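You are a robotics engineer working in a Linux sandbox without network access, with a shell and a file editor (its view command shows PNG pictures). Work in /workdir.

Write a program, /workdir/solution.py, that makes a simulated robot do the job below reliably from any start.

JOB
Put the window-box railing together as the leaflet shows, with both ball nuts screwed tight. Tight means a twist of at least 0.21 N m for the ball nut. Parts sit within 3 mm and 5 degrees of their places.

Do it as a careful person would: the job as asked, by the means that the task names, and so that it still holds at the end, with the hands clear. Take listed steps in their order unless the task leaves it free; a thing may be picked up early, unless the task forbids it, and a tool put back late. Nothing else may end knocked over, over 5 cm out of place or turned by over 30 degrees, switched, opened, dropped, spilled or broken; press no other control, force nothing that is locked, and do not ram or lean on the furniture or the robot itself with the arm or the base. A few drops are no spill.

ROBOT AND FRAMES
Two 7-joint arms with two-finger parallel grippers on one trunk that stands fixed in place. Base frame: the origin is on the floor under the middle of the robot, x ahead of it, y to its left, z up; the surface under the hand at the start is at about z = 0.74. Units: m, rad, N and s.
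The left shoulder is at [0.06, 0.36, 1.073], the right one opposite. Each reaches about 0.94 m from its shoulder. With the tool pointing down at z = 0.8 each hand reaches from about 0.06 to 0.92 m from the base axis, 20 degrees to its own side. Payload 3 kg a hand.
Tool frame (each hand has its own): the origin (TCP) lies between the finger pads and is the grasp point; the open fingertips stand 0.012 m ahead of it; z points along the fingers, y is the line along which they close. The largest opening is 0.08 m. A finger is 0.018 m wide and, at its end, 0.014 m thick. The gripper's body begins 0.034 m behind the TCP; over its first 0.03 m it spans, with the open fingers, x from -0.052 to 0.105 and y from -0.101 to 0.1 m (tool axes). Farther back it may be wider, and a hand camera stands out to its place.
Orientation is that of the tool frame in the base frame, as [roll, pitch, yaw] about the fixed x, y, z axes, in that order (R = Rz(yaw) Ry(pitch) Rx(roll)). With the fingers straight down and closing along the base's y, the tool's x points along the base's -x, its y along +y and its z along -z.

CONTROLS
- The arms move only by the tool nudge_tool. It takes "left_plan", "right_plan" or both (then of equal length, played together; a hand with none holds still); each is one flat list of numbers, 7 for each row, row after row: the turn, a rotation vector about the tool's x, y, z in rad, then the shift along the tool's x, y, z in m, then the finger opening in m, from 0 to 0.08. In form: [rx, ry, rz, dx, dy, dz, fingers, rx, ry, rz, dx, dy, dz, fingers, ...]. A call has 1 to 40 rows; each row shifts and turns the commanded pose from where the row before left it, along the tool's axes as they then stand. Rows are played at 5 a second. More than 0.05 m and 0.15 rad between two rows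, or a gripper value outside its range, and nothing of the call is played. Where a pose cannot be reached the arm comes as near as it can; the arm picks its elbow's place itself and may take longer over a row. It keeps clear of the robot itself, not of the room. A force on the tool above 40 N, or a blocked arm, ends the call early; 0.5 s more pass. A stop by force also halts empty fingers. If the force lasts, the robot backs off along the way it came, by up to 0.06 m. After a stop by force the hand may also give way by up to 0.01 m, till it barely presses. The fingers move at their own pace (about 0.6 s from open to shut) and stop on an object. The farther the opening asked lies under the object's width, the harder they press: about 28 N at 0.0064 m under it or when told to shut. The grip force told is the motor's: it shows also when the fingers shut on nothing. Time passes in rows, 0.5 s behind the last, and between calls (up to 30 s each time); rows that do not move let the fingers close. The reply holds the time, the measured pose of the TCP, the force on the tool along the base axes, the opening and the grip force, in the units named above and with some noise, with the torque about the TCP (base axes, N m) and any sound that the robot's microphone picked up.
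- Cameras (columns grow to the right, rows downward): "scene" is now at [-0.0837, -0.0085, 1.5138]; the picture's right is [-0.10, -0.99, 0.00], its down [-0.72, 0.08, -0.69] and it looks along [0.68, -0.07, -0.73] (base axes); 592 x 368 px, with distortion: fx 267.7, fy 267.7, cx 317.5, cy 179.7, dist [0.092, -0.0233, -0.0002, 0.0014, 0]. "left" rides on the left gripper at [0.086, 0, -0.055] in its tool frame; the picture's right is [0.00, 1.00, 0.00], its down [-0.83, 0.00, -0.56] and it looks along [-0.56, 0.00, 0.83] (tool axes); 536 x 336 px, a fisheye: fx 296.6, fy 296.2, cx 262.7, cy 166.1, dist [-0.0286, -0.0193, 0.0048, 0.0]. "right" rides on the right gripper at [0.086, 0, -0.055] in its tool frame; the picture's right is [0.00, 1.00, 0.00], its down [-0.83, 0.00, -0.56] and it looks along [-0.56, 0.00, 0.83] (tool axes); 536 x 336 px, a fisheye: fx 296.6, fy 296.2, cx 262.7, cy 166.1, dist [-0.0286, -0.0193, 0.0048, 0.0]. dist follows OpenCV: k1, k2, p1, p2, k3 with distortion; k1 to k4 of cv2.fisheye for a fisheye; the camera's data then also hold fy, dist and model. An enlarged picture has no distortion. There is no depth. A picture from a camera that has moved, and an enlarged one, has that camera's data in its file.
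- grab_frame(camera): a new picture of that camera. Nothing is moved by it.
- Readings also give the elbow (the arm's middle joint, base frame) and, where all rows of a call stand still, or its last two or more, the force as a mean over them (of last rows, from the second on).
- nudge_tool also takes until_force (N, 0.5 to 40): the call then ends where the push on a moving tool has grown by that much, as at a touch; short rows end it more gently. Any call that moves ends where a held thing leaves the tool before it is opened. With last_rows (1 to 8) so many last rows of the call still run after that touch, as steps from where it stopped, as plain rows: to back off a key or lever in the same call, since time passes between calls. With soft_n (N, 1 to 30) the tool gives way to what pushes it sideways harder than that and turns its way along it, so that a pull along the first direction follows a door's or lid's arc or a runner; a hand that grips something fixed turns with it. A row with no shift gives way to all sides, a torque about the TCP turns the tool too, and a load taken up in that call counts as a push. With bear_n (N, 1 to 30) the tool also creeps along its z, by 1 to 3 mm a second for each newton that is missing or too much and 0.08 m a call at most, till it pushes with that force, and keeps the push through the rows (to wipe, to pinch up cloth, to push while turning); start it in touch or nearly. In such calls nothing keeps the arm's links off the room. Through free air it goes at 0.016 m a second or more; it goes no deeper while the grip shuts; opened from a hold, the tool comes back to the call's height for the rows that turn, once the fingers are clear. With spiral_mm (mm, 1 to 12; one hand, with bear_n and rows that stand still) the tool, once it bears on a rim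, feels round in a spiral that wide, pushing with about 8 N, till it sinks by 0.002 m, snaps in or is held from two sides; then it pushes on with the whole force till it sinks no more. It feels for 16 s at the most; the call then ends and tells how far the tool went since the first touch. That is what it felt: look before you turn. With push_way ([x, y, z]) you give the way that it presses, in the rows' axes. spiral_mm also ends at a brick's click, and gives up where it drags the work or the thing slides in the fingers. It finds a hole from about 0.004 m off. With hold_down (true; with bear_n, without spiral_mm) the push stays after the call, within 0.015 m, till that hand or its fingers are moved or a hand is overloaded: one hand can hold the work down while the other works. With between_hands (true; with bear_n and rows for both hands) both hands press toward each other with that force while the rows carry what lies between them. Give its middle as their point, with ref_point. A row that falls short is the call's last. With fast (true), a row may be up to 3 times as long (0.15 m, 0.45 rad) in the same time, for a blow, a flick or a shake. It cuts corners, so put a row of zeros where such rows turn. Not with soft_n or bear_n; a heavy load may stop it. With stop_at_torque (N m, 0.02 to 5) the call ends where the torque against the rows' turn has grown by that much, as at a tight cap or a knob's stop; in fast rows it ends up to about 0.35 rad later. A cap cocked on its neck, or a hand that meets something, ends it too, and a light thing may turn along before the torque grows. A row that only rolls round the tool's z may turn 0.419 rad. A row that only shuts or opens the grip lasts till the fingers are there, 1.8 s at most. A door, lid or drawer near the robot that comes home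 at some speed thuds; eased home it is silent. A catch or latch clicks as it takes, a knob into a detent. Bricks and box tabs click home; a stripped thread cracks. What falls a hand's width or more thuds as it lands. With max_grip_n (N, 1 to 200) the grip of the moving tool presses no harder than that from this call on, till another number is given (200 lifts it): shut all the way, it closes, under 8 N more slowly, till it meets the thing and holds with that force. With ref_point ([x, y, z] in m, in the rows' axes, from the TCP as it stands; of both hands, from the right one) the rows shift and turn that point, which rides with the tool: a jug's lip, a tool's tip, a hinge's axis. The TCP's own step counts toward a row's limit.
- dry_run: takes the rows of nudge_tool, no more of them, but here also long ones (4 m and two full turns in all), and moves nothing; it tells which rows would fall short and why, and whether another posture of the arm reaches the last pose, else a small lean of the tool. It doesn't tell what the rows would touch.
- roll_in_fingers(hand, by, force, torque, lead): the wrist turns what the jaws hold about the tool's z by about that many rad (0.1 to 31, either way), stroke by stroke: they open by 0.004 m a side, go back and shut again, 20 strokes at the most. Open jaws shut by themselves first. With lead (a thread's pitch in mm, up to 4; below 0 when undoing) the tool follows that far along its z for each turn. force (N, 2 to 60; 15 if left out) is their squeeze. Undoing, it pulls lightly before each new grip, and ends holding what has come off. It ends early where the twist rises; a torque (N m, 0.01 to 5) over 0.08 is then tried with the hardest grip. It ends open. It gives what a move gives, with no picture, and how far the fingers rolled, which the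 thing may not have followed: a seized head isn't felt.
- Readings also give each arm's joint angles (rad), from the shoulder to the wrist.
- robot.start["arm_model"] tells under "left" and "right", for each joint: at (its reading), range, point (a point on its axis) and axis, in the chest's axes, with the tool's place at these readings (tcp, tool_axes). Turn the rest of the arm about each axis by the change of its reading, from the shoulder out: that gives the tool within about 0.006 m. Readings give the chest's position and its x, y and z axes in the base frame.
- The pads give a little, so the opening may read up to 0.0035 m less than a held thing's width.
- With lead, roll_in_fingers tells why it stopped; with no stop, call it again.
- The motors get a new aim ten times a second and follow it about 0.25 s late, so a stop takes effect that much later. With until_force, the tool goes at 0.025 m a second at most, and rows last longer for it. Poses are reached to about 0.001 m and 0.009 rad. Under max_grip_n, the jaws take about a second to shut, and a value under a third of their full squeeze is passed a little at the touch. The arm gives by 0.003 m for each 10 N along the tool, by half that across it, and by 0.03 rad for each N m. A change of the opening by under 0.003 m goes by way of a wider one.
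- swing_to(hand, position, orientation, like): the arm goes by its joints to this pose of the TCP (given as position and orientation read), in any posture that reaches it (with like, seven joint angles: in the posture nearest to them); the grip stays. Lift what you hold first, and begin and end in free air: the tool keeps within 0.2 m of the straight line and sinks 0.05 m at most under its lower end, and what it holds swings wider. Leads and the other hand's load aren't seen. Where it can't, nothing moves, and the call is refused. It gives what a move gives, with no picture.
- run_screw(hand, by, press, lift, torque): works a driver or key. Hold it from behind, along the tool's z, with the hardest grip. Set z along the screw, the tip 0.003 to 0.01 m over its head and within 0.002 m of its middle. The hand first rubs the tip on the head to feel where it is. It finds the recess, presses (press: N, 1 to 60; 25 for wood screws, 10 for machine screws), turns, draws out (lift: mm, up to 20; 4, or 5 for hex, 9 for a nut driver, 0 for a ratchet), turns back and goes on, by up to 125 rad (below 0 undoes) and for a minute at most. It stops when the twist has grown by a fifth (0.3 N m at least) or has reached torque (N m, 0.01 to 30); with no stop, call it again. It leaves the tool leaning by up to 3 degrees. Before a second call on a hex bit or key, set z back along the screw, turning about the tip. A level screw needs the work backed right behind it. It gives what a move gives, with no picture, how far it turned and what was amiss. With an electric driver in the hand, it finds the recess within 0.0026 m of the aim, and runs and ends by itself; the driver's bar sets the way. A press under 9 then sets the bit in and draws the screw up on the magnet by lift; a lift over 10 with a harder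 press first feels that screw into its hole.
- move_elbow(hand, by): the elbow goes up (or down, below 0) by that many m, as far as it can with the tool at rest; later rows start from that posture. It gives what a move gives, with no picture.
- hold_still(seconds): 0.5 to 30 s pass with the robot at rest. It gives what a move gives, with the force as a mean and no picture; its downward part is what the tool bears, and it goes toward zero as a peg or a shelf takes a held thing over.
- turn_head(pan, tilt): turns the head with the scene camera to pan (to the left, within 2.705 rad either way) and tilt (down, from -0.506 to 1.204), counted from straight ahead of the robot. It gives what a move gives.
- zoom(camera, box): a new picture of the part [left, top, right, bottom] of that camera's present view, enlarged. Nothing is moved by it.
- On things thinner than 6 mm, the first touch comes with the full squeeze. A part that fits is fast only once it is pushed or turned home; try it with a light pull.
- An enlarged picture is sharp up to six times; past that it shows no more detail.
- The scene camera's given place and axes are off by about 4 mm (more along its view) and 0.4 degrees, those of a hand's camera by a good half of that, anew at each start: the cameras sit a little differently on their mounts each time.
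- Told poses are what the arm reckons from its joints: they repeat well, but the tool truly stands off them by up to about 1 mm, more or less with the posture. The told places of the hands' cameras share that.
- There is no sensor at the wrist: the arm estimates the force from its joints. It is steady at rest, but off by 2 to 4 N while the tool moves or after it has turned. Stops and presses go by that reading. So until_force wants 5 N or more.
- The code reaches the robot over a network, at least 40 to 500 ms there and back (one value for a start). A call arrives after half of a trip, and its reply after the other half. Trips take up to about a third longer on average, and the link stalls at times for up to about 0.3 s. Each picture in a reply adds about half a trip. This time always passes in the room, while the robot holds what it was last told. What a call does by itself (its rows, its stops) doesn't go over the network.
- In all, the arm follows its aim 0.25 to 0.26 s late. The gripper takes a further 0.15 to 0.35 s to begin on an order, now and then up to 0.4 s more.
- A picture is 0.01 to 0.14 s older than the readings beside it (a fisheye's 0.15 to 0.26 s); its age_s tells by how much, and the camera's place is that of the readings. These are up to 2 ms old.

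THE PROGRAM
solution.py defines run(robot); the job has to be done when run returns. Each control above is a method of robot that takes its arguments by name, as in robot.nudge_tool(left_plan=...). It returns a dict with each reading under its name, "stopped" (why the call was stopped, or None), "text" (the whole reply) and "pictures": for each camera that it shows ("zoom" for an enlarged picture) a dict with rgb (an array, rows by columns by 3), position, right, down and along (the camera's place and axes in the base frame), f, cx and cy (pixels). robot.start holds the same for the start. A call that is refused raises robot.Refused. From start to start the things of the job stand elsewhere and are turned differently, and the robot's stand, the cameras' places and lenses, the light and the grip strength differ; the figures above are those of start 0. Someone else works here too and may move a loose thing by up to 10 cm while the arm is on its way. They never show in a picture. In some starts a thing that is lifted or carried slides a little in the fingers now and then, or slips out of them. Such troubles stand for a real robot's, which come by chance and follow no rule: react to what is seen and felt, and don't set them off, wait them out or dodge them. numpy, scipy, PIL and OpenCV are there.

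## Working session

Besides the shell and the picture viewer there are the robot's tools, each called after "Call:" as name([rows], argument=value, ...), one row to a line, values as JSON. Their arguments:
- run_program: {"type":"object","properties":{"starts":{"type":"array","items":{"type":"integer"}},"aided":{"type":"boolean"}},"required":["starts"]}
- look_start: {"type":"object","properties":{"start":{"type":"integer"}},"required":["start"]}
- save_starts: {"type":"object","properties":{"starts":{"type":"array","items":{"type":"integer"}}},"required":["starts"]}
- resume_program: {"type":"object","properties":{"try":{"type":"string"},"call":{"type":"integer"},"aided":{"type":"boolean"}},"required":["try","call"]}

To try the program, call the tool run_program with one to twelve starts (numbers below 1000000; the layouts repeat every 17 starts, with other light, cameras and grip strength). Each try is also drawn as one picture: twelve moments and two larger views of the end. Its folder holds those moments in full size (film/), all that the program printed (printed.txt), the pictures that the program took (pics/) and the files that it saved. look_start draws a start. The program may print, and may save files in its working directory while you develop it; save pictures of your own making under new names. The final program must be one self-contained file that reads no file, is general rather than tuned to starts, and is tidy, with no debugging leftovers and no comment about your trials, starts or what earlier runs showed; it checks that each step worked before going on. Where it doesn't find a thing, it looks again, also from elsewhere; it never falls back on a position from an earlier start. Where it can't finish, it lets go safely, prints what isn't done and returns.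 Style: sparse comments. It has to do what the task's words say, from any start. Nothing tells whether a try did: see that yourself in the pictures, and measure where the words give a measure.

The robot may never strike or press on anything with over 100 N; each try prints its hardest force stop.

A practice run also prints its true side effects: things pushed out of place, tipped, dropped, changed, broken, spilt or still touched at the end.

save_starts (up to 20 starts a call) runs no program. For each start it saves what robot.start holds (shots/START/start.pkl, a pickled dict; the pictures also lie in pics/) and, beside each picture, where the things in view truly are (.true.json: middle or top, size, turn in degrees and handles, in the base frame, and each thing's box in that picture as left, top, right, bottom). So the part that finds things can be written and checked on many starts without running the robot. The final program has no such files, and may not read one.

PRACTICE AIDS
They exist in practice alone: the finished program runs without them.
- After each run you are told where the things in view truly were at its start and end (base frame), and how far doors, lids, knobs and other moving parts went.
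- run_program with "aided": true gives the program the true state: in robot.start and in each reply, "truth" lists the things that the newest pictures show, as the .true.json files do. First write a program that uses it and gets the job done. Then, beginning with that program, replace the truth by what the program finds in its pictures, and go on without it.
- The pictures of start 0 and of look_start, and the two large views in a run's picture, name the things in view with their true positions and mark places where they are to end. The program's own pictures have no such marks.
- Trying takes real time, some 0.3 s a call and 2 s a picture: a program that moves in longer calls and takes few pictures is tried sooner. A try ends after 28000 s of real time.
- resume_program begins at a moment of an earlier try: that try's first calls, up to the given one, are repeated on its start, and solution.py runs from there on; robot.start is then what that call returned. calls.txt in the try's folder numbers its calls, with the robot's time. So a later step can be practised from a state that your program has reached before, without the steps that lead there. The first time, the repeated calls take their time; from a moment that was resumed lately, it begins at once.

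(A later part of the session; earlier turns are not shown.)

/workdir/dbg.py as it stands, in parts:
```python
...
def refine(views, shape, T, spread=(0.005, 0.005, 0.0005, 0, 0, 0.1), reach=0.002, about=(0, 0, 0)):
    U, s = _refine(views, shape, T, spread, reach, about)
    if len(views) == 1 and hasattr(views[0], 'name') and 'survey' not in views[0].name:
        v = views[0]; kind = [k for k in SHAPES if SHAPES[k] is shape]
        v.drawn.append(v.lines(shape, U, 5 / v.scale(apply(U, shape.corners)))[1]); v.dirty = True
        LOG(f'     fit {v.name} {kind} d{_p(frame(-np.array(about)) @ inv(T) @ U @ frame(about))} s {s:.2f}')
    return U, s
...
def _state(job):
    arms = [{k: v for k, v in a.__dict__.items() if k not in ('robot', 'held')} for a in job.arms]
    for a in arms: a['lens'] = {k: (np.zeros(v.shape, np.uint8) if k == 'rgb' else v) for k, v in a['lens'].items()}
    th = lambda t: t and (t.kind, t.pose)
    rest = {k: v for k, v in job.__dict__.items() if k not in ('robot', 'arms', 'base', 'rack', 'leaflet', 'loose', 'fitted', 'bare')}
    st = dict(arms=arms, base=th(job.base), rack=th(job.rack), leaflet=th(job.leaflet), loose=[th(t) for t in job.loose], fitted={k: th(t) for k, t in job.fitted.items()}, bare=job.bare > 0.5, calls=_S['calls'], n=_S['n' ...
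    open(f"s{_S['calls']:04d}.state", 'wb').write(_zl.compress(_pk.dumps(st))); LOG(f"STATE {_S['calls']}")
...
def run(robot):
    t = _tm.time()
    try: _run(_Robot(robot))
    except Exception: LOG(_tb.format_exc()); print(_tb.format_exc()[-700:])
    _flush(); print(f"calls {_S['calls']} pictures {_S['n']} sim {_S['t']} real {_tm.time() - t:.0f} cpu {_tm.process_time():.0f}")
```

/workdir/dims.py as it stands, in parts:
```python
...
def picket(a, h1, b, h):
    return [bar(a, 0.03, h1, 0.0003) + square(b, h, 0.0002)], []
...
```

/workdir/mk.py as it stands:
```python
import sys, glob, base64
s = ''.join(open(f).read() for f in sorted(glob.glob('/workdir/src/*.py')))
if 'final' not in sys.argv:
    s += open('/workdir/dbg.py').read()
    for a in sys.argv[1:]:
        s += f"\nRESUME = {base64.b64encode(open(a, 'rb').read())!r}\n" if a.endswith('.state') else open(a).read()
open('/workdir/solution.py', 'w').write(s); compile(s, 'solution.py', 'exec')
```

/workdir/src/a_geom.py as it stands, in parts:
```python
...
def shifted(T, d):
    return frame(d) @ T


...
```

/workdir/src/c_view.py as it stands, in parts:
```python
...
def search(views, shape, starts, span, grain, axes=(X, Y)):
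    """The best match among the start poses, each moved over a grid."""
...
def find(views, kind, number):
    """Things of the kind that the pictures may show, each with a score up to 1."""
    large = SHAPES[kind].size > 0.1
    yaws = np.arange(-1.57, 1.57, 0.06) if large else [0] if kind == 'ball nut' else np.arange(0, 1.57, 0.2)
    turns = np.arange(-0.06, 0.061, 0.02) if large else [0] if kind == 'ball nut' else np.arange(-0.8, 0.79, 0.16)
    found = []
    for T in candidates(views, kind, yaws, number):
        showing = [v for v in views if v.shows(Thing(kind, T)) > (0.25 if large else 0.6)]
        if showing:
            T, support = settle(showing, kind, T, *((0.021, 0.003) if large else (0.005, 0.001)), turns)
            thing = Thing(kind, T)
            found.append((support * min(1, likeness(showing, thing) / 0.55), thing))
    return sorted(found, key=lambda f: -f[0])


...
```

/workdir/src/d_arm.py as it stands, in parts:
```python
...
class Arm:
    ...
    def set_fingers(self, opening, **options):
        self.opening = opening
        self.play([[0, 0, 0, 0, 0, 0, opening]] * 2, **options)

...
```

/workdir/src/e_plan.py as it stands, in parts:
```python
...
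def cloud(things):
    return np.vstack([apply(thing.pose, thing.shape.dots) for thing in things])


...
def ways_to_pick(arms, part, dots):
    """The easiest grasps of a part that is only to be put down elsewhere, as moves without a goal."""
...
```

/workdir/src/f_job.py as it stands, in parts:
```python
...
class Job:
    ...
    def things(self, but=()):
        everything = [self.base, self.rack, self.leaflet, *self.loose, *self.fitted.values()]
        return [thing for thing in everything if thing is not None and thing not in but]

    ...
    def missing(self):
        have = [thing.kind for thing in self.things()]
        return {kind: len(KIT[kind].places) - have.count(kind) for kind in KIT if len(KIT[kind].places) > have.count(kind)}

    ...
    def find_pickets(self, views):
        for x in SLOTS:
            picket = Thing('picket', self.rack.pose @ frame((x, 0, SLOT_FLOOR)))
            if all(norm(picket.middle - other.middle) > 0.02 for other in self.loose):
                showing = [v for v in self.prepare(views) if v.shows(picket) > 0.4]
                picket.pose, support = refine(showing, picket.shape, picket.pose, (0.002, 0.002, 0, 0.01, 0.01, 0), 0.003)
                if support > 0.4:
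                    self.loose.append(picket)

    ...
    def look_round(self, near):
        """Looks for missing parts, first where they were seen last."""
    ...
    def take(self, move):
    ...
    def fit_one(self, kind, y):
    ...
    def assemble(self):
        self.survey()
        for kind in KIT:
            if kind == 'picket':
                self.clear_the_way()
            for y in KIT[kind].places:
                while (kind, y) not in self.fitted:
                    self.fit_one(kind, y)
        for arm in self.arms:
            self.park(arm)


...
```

View /workdir/pics/a.png

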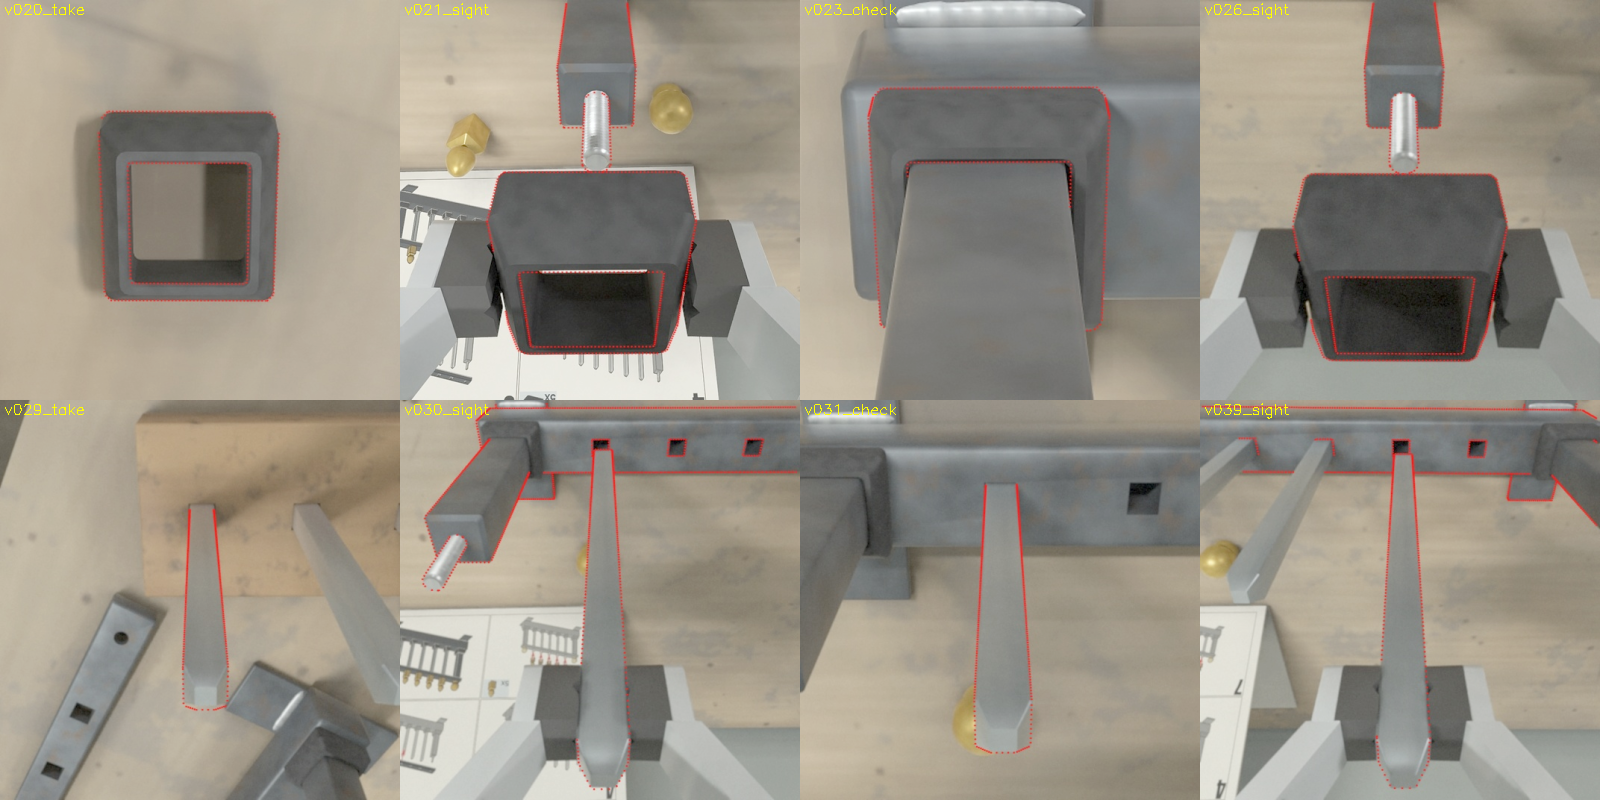

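```bash
cd /workdir && python3 - <<'EOF'
p='src/f_job.py'; s=open(p).read()
s=s.replace('''                picket.pose, support = refine(showing, picket.shape, picket.pose, (0.002, 0.002, 0, 0.01, 0.01, 0), 0.003)
                if support > 0.4:
                    self.loose.append(picket)''','''                if showing:
                    pose = search(showing, picket.shape, [picket.pose], 0.009, 0.0015)
                    picket.pose, support = refine(showing, picket.shape, pose, (0.002, 0.002, 0, 0.01, 0.01, 0))
                    if support > 0.5:
                        self.loose.append(picket)''')
s=s.replace('''                while (kind, y) not in self.fitted:
                    self.fit_one(kind, y)''','''                while (kind, y) not in self.fitted:
                    if kind in self.missing():
                        self.look_round(self.rack.middle)
                    self.fit_one(kind, y)''')
open(p,'w').write(s)
EOF
grep STATE runs/009_start4/log.txt | tail -2; python3 mk.py runs/009_start4/s0226.state
```

```text
STATE 203
STATE 226
```

Call:
resume_program(try="009_start4", call=226, aided=true)

```text
start 4: the program ran to its end; ended at 360 s after 0 calls; force stops 0; side effects: none; picture: runs/010_start4/film.png
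truly, at the start (base frame, m): picket middle [0.5, 0.368, 0.848], turned -61.0 degrees; small collar middle [0.441, -0.194, 0.748], turned 179.0 degrees; finial middle [0.798, -0.338, 0.768], turned 144.0 degrees; picket middle [0.546, 0.393, 0.848], turned -61.0 degrees; small collar middle [0.472, -0.132, 0.748], turned -123.0 degrees; finial middle [0.538, -0.135, 0.768], turned 46.0 degrees; picket middle [0.591, 0.418, 0.848], turned -61.0 degrees; small collar middle [0.598, -0.16, 0.748], turned 31.0 degrees; finial middle [0.685, -0.411, 0.768], turned 20.0 degrees; picket middle [0.637, 0.443, 0.848], turned -61.0 degrees; small collar middle [0.551, -0.452, 0.748], turned 72.0 degrees; finial middle [0.791, -0.179, 0.768], turned -148.0 degrees; picket middle [0.683, 0.468, 0.848], turned -61.0 degrees; small collar middle [0.478, -0.307, 0.748], turned -101.0 degrees; finial middle [0.539, 0.075, 0.768], turned -19.0 degrees; top rail middle [0.495, 0.1, 0.747], turned -90.0 degrees
truly, at the end (base frame, m): picket middle [0.64, -0.012, 0.851], turned 0.0 degrees; small collar middle [0.441, -0.194, 0.748], turned 179.0 degrees; finial middle [0.798, -0.338, 0.768], turned 144.0 degrees; picket middle [0.546, 0.393, 0.848], turned -61.0 degrees; small collar middle [0.472, -0.132, 0.748], turned -123.0 degrees; finial middle [0.538, -0.135, 0.768], turned 46.0 degrees; picket middle [0.64, 0.1, 0.851], turned 0.0 degrees; small collar middle [0.598, -0.16, 0.748], turned 31.0 degrees; finial middle [0.685, -0.411, 0.768], turned 20.0 degrees; picket middle [0.64, 0.044, 0.851], turned -90.0 degrees; small collar middle [0.551, -0.452, 0.748], turned 72.0 degrees; finial middle [0.443, -0.016, 0.768], turned 0.0 degrees; picket middle [0.64, 0.156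, 0.851], turned 0.0 degrees; small collar middle [0.478, -0.307, 0.748], turned -101.0 degrees; finial middle [0.539, 0.075, 0.768], turned -19.0 degrees; top rail middle [0.495, 0.1, 0.747], turned -90.0 degrees
 run
    try: _run(_Robot(robot))
         ~~~~^^^^^^^^^^^^^^^
  File "solution.py", line 1187, in run
    Job(robot).assemble()
    ~~~~~~~~~~~~~~~~~~~^^
  File "solution.py", line 1176, in assemble
    self.clear_the_way()
    ~~~~~~~~~~~~~~~~~~^^
  File "solution.py", line 1241, in g
    if name in ('fit_one', 'clear_the_way'): _state(self)
                                             ~~~~~~^^^^^^
  File "solution.py", line 1261, in _state
    open(f"s{_S['calls']:04d}.state", 'wb').write(_zl.compress(_pk.dumps(st))); LOG(f"STATE {_S['calls']}")
                                                               ~~~~~~~~~^^^^
AttributeError: Can't get local object '_restore.<locals>.<lambda>'

calls 226 pictures 40 sim 0 real 0 cpu 1
```

```bash
cd /workdir && sed -i "s/'loose', 'fitted', 'bare')}/'loose', 'fitted', 'bare', 'survey')}/; s/print(_tb.format_exc()\[-700:\])/print(_tb.format_exc()[-260:])/" dbg.py && python3 mk.py runs/009_start4/s0226.state
```

```text
(no output)
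```

Call:
resume_program(try="009_start4", call=226, aided=true)

```text
start 4: the program ran to its end; ended at 603 s after 157 calls; force stops 0; side effects: top rail is still touched; picket shoe was dropped, not set down; picket shoe was dropped, not set down; picket shoe was dropped, not set down; picket shoe was dropped, not set down; picket shoe was dropped, not set down; picture: runs/011_start4/film.png
truly, at the start (base frame, m): picket middle [0.5, 0.368, 0.848], turned -61.0 degrees; small collar middle [0.441, -0.194, 0.748], turned 179.0 degrees; finial middle [0.798, -0.338, 0.768], turned 144.0 degrees; picket middle [0.546, 0.393, 0.848], turned -61.0 degrees; small collar middle [0.472, -0.132, 0.748], turned -123.0 degrees; finial middle [0.538, -0.135, 0.768], turned 46.0 degrees; picket middle [0.591, 0.418, 0.848], turned -61.0 degrees; small collar middle [0.598, -0.16, 0.748], turned 31.0 degrees; finial middle [0.685, -0.411, 0.768], turned 20.0 degrees; picket middle [0.637, 0.443, 0.848], turned -61.0 degrees; small collar middle [0.551, -0.452, 0.748], turned 72.0 degrees; finial middle [0.791, -0.179, 0.768], turned -148.0 degrees; picket middle [0.683, 0.468, 0.848], turned -61.0 degrees; small collar middle [0.478, -0.307, 0.748], turned -101.0 degrees; finial middle [0.539, 0.075, 0.768], turned -19.0 degrees; top rail middle [0.495, 0.1, 0.747], turned -90.0 degrees
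truly, at the end (base frame, m): picket middle [0.64, -0.012, 0.851], turned 0.0 degrees; small collar middle [0.64, -0.011, 0.794], turned -89.0 degrees; finial middle [0.798, -0.338, 0.768], turned 144.0 degrees; picket middle [0.64, 0.212, 0.851], turned 0.0 degrees; small collar middle [0.64, 0.156, 0.794], turned -89.0 degrees; finial middle [0.538, -0.135, 0.768], turned 46.0 degrees; picket middle [0.64, 0.1, 0.851], turned 0.0 degrees; small collar middle [0.64, 0.213, 0.794], turned -179.0 degrees; finial middle [0.685, -0.411, 0.768], turned 20.0 degrees; picket middle [0.64, 0.044, 0.851], turned -90.0 degrees; small collar middle [0.64, 0.1, 0.794], turned 0.0 degrees; finial middle [0.443, -0.016, 0.768], turned 0.0 degrees; picket middle [0.64, 0.156, 0.851], turned 0.0 degrees; small collar middle [0.64, 0.044, 0.794], turned -180.0 degrees; finial middle [0.446, 0.23, 0.768], turned 0.0 degrees; top rail middle [0.639, 0.1, 0.986], turned -90.0 degrees
#383 trouble: the place for a part cannot be made out
n.py", line 1047, in insert
    entry = self.sight(arm, y) @ turn
            ~~~~~~~~~~^^^^^^^^
  File "solution.py", line 1037, in sight
    raise Trouble('the place for a part cannot be made out')
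<run_path>.Trouble: the place for a part cannot be made out

calls 383 pictures 62 sim 601.0 real 270 cpu 15
```

```bash
cd /workdir && awk '/fit_one picket collar/{f=1} f' runs/011_start4/log.txt | grep -v STOPPED | cut -c1-170 | head -24; echo ...; tail -32 runs/011_start4/log.txt | head -16 | cut -c1-170; grep -c thud runs/011_start4/log.txt; tail -5 runs/005_start0/calls.txt; tail -22 runs/005_start0/solution.py | cut -c1-200
```

```text
fit_one picket collar -0.112
take picket collar left at [ 0.441 -0.194  0.74 ] cost 0.52 lean 0.00 yaw 269>0 to [ 0.639 -0.012  0.912]
  #252 401.4 swing l   p[0.4413, -0.1932, 1.0003] w0.0229 F[1.4, -0.9, -0.6] q3 0.03 
     fit v045_take ['picket collar'] d[0.3, -0.4, -0.0, -0.0, -0.0, 11.7] s 0.95
  #255 405.8 nudge l 7  p[0.4398, -0.1937, 0.8043] w0.0459 F[3.0, -1.0, -2.0] q3 0.04 
  #256 408.5 nudge l 3 {'until_force': 8} p[0.4406, -0.1935, 0.7539] w0.0459 F[0.2, 0.1, 0.9] q3 0.02 
  #257 410.5 nudge l 2  p[0.4403, -0.1935, 0.7537] w0.0254 F[-0.2, 0.4, 0.5] q3 0.02 
  #258 411.5 nudge l 2  p[0.4401, -0.1934, 0.7682] w0.0254 F[0.2, -0.1, -0.2] q3 0.02 
insert
  #259 413.5 nudge l 6  p[0.4404, -0.1938, 1.0009] w0.0254 F[0.9, 0.4, 0.0] q3 0.07 
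  #260 415.9 swing l   p[0.64, -0.0115, 1.0001] w0.0254 F[-1.4, -0.5, 2.7] q3 0.01 
  #261 416.8 nudge l 1  p[0.6386, -0.0129, 0.9924] w0.0254 F[-0.7, 0.6, 1.6] q3 0.01 
     fit v046_sight ['picket collar'] d[0.1, -0.5, -0.6, -6.3, 1.0, -1.4] s 0.90
     fit v046_sight ['picket'] d[0.1, -0.0, -0.0, 0.1, -0.1, 8.6] s 0.94
  #264 419.4 nudge l 1  p[0.6402, -0.0114, 0.9721] w0.0254 F[-0.8, 0.0, 0.6] q3 0.01 
  #265 422.0 nudge l 10 {'until_force': 10} p[0.6412, -0.0117, 0.9267] w0.0254 F[-1.8, 0.1, 0.1] q3 0.01 
  #266 423.5 nudge l 2  p[0.6412, -0.0117, 0.9266] w0.0364 F[-1.6, 0.4, 0.6] q3 0.01 ['heard: thud']
  #267 424.6 nudge l 2  p[0.6412, -0.0121, 0.9812] w0.0364 F[-1.3, 0.0, 0.0] q3 0.01 
check
     fit v047_check ['picket collar'] d[-0.2, 0.4, -0.0, 0.0, 0.0, 21.4] s 0.93
STATE 269
fit_one picket collar -0.056
take picket collar right at [ 0.477 -0.307  0.74 ] cost 0.54 lean 0.00 yaw 80>0 to [0.639 0.044 0.912]
  #270 428.4 nudge l 1  p[0.6411, -0.0117, 1.0003] w0.0364 F[-0.9, 1.0, 0.4] q3 0.01 
...
  #379 598.5 nudge l 6  p[0.4939, 0.0993, 0.9994] w0.0299 F[-1.3, -0.4, -2.5] q3 0.05 
  #380 600.2 swing l   p[0.6391, 0.1, 1.0004] w0.0299 F[0.3, 0.3, -2.0] q3 0.01 
  #381 601.0 nudge l 1  p[0.6394, 0.1004, 0.9935] w0.0299 F[-0.3, 0.1, -2.7] q3 0.01 
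     fit v062_sight ['rail'] d[0.0, -0.4, -0.3, 6.2, -0.1, 1.7] s 0.72
     fit v062_sight ['base'] d[0.0, -0.0, 0.0, 0.0, 0.0, 0.0] s 0.00
TROUBLE the place for a part cannot be made out
Traceback (most recent call last):
  File "solution.py", line 1281, in run
    try: _run(_Robot(robot))
         ~~~~^^^^^^^^^^^^^^^
  File "solution.py", line 1187, in run
    Job(robot).assemble()
    ~~~~~~~~~~~~~~~~~~~^^
  File "solution.py", line 1181, in assemble
    self.fit_one(kind, y)
    ~~~~~~~~~~~~^^^^^^^^^
3
57 80.8 s zoom
58 82.4 s nudge_tool
59 82.6 s grab_frame
60 82.9 s grab_frame
61 86.5 s nudge_tool
    tr(b, 'picket', [0.69, 0.16])
    # small collar with left hand
    Q = Rdown(np.radians(49 - 90))
    fine(b, h, [0.496, -0.012, 1.05], Q, 1, 0.05)
    fine(b, h, [0.496, -0.012, 0.80], Q, 2)
    zoom_at(b, h, [0.496, -0.012, 0.748], 0.03, 'sc_pre')
    fine(b, h, [0.496, -0.012, 0.7535], Q, 2, step=0.02)
    zoom_at(b, h, [0.496, -0.012, 0.748], 0.03, 'sc_open')
    grip(b, h, 0.0)
    zoom_at(b, h, [0.496, -0.012, 0.748], 0.025, 'sc_shut')
    fine(b, h, [0.496, -0.012, 1.0], Q, 1)
    Q = Rdown()
    fine(b, h, [0.690, 0.1628, 1.0], Q, 1)
    fine(b, h, [0.690, 0.1628, 0.985], Q, 2)
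    zoom_at(b, h, [0.690, 0.1628, 0.972], 0.03, 'sc_over')
    rep = b.go(h, [0.690, 0.1628, 0.93], Q, step=0.004, until_force=8); print(rep['text'])
    zoom_at(b, h, [0.690, 0.1628, 0.93], 0.03, 'sc_on')
    grip(b, h, 0.045)
    zoom_at(b, h, [0.690, 0.1628, 0.79], 0.03, 'sc_down')
    fine(b, h, [0.690, 0.1628, 1.05], Q, 1)
    tr(b, 'small collar', [0.69, 0.16]); tr(b, 'picket', [0.69, 0.16])
    b.go('left', [0.45, 0.45, 1.1], Rdown())
```

```bash
cd /workdir && grep STATE runs/011_start4/log.txt | head -4; head -2 runs/011_start4/calls.txt; tail -1 runs/011_start4/calls.txt; cat > exp3.py <<'EOF'

def _asm(self):
    parts = sorted([p for p in self.loose if p.kind == 'picket collar'], key=lambda p: p.pose[1, 3])
    for part, h in zip(parts, (0.09, 0.065, 0.045, 0.03, 0.015)):
        move = ways_to_pick(self.arms[:1], part, cloud(self.things([part])))[0]; self.take(move)
        move.arm.move(shifted(move.arm.pose, Z * (h - 0.015))); move.arm.held = None; move.arm.set_fingers(0.05); move.arm.move(shifted(move.arm.pose, Z * 0.1))
Job.assemble = _asm
EOF
python3 mk.py runs/009_start4/s0226.state exp3.py
```

```text
STATE 226
STATE 229
STATE 251
STATE 269
1 2.3 s swing_to
2 5.0 s swing_to
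383 602.4 s zoom
```

Call:
resume_program(try="009_start4", call=226)

```text
start 4: the program ran to its end; ended at 441 s after 52 calls; force stops 0; side effects: none; picture: runs/012_start4/film.png
truly, at the start (base frame, m): picket middle [0.5, 0.368, 0.848], turned -61.0 degrees; small collar middle [0.441, -0.194, 0.748], turned 179.0 degrees; finial middle [0.798, -0.338, 0.768], turned 144.0 degrees; picket middle [0.546, 0.393, 0.848], turned -61.0 degrees; small collar middle [0.472, -0.132, 0.748], turned -123.0 degrees; finial middle [0.538, -0.135, 0.768], turned 46.0 degrees; picket middle [0.591, 0.418, 0.848], turned -61.0 degrees; small collar middle [0.598, -0.16, 0.748], turned 31.0 degrees; finial middle [0.685, -0.411, 0.768], turned 20.0 degrees; picket middle [0.637, 0.443, 0.848], turned -61.0 degrees; small collar middle [0.551, -0.452, 0.748], turned 72.0 degrees; finial middle [0.791, -0.179, 0.768], turned -148.0 degrees; picket middle [0.683, 0.468, 0.848], turned -61.0 degrees; small collar middle [0.478, -0.307, 0.748], turned -101.0 degrees; finial middle [0.539, 0.075, 0.768], turned -19.0 degrees; top rail middle [0.495, 0.1, 0.747], turned -90.0 degrees
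truly, at the end (base frame, m): picket middle [0.64, -0.012, 0.851], turned 0.0 degrees; small collar middle [0.443, -0.194, 0.748], turned 178.0 degrees; finial middle [0.798, -0.338, 0.768], turned 144.0 degrees; picket middle [0.546, 0.393, 0.848], turned -61.0 degrees; small collar middle [0.472, -0.133, 0.748], turned -139.0 degrees; finial middle [0.538, -0.135, 0.768], turned 46.0 degrees; picket middle [0.64, 0.1, 0.851], turned 0.0 degrees; small collar middle [0.598, -0.16, 0.748], turned 31.0 degrees; finial middle [0.685, -0.411, 0.768], turned 20.0 degrees; picket middle [0.64, 0.044, 0.851], turned -90.0 degrees; small collar middle [0.551, -0.451, 0.748], turned 72.0 degrees; finial middle [0.443, -0.016, 0.768], turned 0.0 degrees; picket middle [0.64, 0.156, 0.851], turned 0.0 degrees; small collar middle [0.477, -0.307, 0.748], turned -102.0 degrees; finial middle [0.539, 0.075, 0.768], turned -19.0 degrees; top rail middle [0.495, 0.1, 0.747], turned -90.0 degrees
calls 278 pictures 45 sim 441.1 real 63 cpu 4
```

```bash
cd /workdir && ls && wc -l src/*.py dbg.py mk.py && cat mk.py && cat src/a_geom.py src/b_parts.py
```

```text
ba0.py
cal_left.npy
cal_right.npy
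dbg.py
dims.py
exp1.py
exp2.py
exp3.py
lib0.py
mk.py
mont.py
mz.py
off.py
pics
runs
shots
solution.py
src
start0
t1.py
t2.py
t3.py
t4.py
t5.py
t6.py
t7.py
t8.py
tri.py
  136 src/a_geom.py
   69 src/b_parts.py
  281 src/c_view.py
  159 src/d_arm.py
  170 src/e_plan.py
  372 src/f_job.py
   96 dbg.py
    7 mk.py
 1290 total
import sys, glob, base64
s = ''.join(open(f).read() for f in sorted(glob.glob('/workdir/src/*.py')))
if 'final' not in sys.argv:
    s += open('/workdir/dbg.py').read()
    for a in sys.argv[1:]:
        s += f"\nRESUME = {base64.b64encode(open(a, 'rb').read())!r}\n" if a.endswith('.state') else open(a).read()
open('/workdir/solution.py', 'w').write(s); compile(s, 'solution.py', 'exec')
"""Assembles the window-box railing: post collars, pickets, picket collars, top rail, ball nuts, finials."""
import itertools
from collections import namedtuple

import cv2
import numpy as np
from scipy.spatial import ConvexHull
from scipy.spatial.transform import Rotation

TABLE = 0.74
X, Y, Z = np.eye(3)
norm = np.linalg.norm


# ---------------------------------------------------------------- poses (4 x 4 matrices)

def frame(p=(0, 0, 0), rot=(0, 0, 0)):
    T = np.eye(4)
    T[:3, :3] = cv2.Rodrigues(np.array(rot, float))[0] if np.ndim(rot) == 1 else rot
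    T[:3, 3] = p
    return T


def inv(T):
    return frame(-T[:3, :3].T @ T[:3, 3], T[:3, :3].T)


def apply(T, P):
    return np.asarray(P) @ T[:3, :3].T + T[:3, 3]


def rotvec(R):
    return Rotation.from_matrix(R[:3, :3]).as_rotvec()


def upright(x, y, yaw=0.0, z=TABLE):
    return frame((x, y, z), Z * yaw)


def shifted(T, d):
    return frame(d) @ T


def yaw_of(T):
    return np.arctan2(T[1, 0], T[0, 0])


def wrap(a, period=2 * np.pi):
    return (a + period / 2) % period - period / 2


def between(A, B, t):
    return frame(A[:3, 3] + t * (B[:3, 3] - A[:3, 3]), A[:3, :3] @ frame(rot=t * rotvec(inv(A) @ B))[:3, :3])


# ---------------------------------------------------------------- shapes

def square(half, z, corner=0.0, at=(0, 0)):
    a, b = np.broadcast_to(half, 2)
    if corner:
        quarter = [(a, b - corner), (a - corner, b), (corner - a, b), (-a, b - corner)]
    else:
        quarter = [(a, b), (-a, b)]
    return [(at[0] + s * x, at[1] + s * y, z) for s in (1, -1) for x, y in quarter]


def circle(r, z, at=(0, 0), n=24):
    return [(at[0] + r * np.cos(t), at[1] + r * np.sin(t), z) for t in np.arange(n) * 2 * np.pi / n]


def turned(profile, at=(0, 0)):
    return sum((circle(r, z, at) for r, z in profile), [])


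def bar(half, z0, z1, corner=0.0, at=(0, 0)):
    return square(half, z0, corner, at) + square(half, z1, corner, at)


class Shape:
    """Convex solids, whose outlines show in a picture, and closed lines on their faces."""

    def __init__(self, solids, marks=(), spacing=0.006):
        self.planes, ends, faces, dots, count = [], [], [], [], 0
        for points in solids:
            hull = ConvexHull(points)
            for corners in hull.points[hull.simplices]:
                n = int(2 * norm(np.ptp(corners, axis=0)) / spacing) + 1
                i, j = np.triu_indices(n + 1)
                dots.append(np.c_[i, j - i, n - j] @ corners / n)
            self.planes.append(np.unique(hull.equations.round(7), axis=0))
            for i, neighbours in enumerate(hull.neighbors):
                for j in neighbours:
                    if j > i and hull.equations[i, :3] @ hull.equations[j, :3] < 0.99995:
                        ends.append(count + np.intersect1d(hull.simplices[i], hull.simplices[j]))
                        faces.append(hull.equations[[i, j]])
            count += len(points)
        for points in marks:
            for i in range(len(points)):
                ends.append([count + i, count + (i + 1) % len(points)])
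                faces.append([[0, 0, 0, 1], [0, 0, 0, -1]])
            count += len(points)
        self.solids = [np.array(s) for s in solids]
        self.corners = np.vstack(list(solids) + list(marks))
        self.ends, self.faces = np.array(ends), np.array(faces)
        self.size = norm(np.ptp(self.corners, axis=0))
        self.bounds = np.array([[self.corners.min(0), self.corners.max(0)]])
        dots = np.vstack([self.corners] + dots)
        self.dots = dots[np.unique((dots / (spacing, spacing, spacing / 3)).round(), axis=0, return_index=True)[1]]

    def holds(self, P):
        return np.any([(P @ planes[:, :3].T + planes[:, 3]).max(-1) <= 0 for planes in self.planes], axis=0)

    def hides(self, eye, P):
        hidden = np.zeros(len(P), bool)
        ray = P - eye
        reach = 1 - 3e-4 / norm(ray, axis=1)
        for planes in self.planes:
            outside = planes[:, :3] @ eye + planes[:, 3] + 5e-5
            rate = ray @ planes[:, :3].T + 1e-12
            t = -outside / rate
            enter, leave = np.where(rate < 0, t, 0).max(1), np.where(rate > 0, t, 9).min(1)
            hidden |= enter < np.minimum(leave, reach)
        return hidden

    def outline(self, eye, step):
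        """Edge numbers, fractions along them and points of the lines that show from eye."""
        front = self.faces @ np.append(eye, 1) > 0
        edges = np.flatnonzero(front[:, 0] != front[:, 1])
        a, b = self.corners[self.ends[edges].T]
        along = np.cumsum(norm(b - a, axis=1))
        marks = np.arange(step / 2, along[-1], step)
        k = np.searchsorted(along, marks)
        t = 1 - (along[k] - marks) / norm(b - a, axis=1)[k]
        P = a[k] + t[:, None] * (b - a)[k]
        shown = ~self.hides(eye, P)
        return edges[k][shown], t[shown], P[shown]


# ---------------------------------------------------------------- the kit, each part standing on z = 0

HOLES = [0.056 * k for k in range(-2, 3)]
POSTS = [-0.175, 0.175]
TUBE_TOP, POST_TOP, STUD_TOP, HOLE_FLOOR = 0.0455, 0.1755, 0.205, 0.009
PICKET_LENGTH, RAIL_HEIGHT = 0.205, 0.014
PICKET_TOP, RAIL_TOP = HOLE_FLOOR + PICKET_LENGTH, POST_TOP + RAIL_HEIGHT
SLOTS, SLOT_FLOOR = [0.052 * k for k in range(-2, 3)], 0.006


def collar_shape(half, wall, top, height, hole):
    return Shape([bar(half, 0, wall, 0.0014) + square(top, height, 0.0014)], [square(hole, height, 0.0004)])


def base_shape():
    solids = [[(x, y, z + 0.0255) for y in (-0.1995, 0.1995) for x, z, _ in square((0.0195, 0.02), 0, 0.0014)]]
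    for y in POSTS:
        solids += [bar((0.06, 0.0198), 0, 0.0053, at=(0, y)),
                   bar(0.0125, TUBE_TOP, POST_TOP - 0.0025, 0.0012, (0, y)) + square(0.01, POST_TOP, 0.0006, (0, y)),
                   turned([(0.004, POST_TOP), (0.004, STUD_TOP - 0.001), (0.003, STUD_TOP)], (0, y))]
    return Shape(solids, [square(0.0062, TUBE_TOP, at=(0, y)) for y in HOLES])


SHAPES = {
    'base': base_shape(),
    'rack': Shape([bar((0.1325, 0.0403), 0, 0.04)]),
    'leaflet': Shape([[(x, y, z) for y in (-0.21, 0.21) for x, z in ((0, 0), (0.155, 0.257), (0.16, 0))]], spacing=0.02),
    'picket': Shape([square(0.0045, 0, 0.0003) + bar(0.006, 0.003, PICKET_LENGTH - 0.007, 0.0003)
                     + square(0.0027, PICKET_LENGTH, 0.0002)]),
    'rail': Shape([bar((0.015, 0.195), 0, RAIL_HEIGHT - 0.001, 0.001) + square((0.014, 0.194), RAIL_HEIGHT, 0.0005)],
                  [square(0.0066, RAIL_HEIGHT, at=(0, y)) for y in HOLES]
                  + [circle(0.0046, RAIL_HEIGHT, (0, y)) for y in POSTS]),
    'post collar': collar_shape(0.0194, 0.0114, 0.0158, 0.0187, 0.013),
    'picket collar': collar_shape(0.013, 0.0102, 0.0095, 0.0168, 0.0065),
    'finial': Shape([bar(0.011, 0, 0.026, 0.0009) + square(0.0065, 0.03, 0.0009),
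                     turned([(0.005, 0.031), (0.0102, 0.0358), (0.011, 0.0412), (0.0073, 0.05), (0.0023, 0.0555)])],
                    [square(0.011, 0.026, 0.0009)]),
    'ball nut': Shape([turned([(0.0118, 0), (0.0118, 0.008)]),
                       turned([(0.01, 0.009), (0.0159, 0.016), (0.0159, 0.0254), (0.0131, 0.0313), (0.0103, 0.0347),
                               (0.005, 0.0372)])]),
}


# places: along the base; seat: height of the part's foot when home; entry: height at which it meets the work;
# release: height at which it is let go; grip: height of the grasp on the part; turns: how many ways it fits.
Kind = namedtuple('Kind', 'places seat entry release grip width turns material')
KIT = {
    'post collar': Kind(POSTS, TUBE_TOP, STUD_TOP, STUD_TOP - 0.0425, 0.006, 0.0388, 4, 'iron'),
    'picket': Kind(HOLES, HOLE_FLOOR, TUBE_TOP, HOLE_FLOOR, PICKET_LENGTH - 0.015, 0.012, 4, 'zinc'),
    'picket collar': Kind(HOLES, TUBE_TOP, PICKET_TOP, PICKET_TOP - 0.0425, 0.006, 0.026, 4, 'iron'),
    'rail': Kind([0.0], POST_TOP, PICKET_TOP, POST_TOP, 0.007, 0.03, 2, 'iron'),
    'ball nut': Kind(POSTS, RAIL_TOP, STUD_TOP, RAIL_TOP, 0.0225, 0.032, 8, 'brass'),
    'finial': Kind(HOLES, RAIL_TOP, PICKET_TOP, RAIL_TOP, 0.027, 0.022, 4, 'brass'),
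}


class Thing:
    def __init__(self, kind, pose):
        self.kind, self.shape, self.pose = kind, SHAPES[kind], pose

    @property
    def corners(self):
        return apply(self.pose, self.shape.corners)

    @property
    def middle(self):
        return apply(self.pose, (self.shape.corners.min(0) + self.shape.corners.max(0)) / 2)
```

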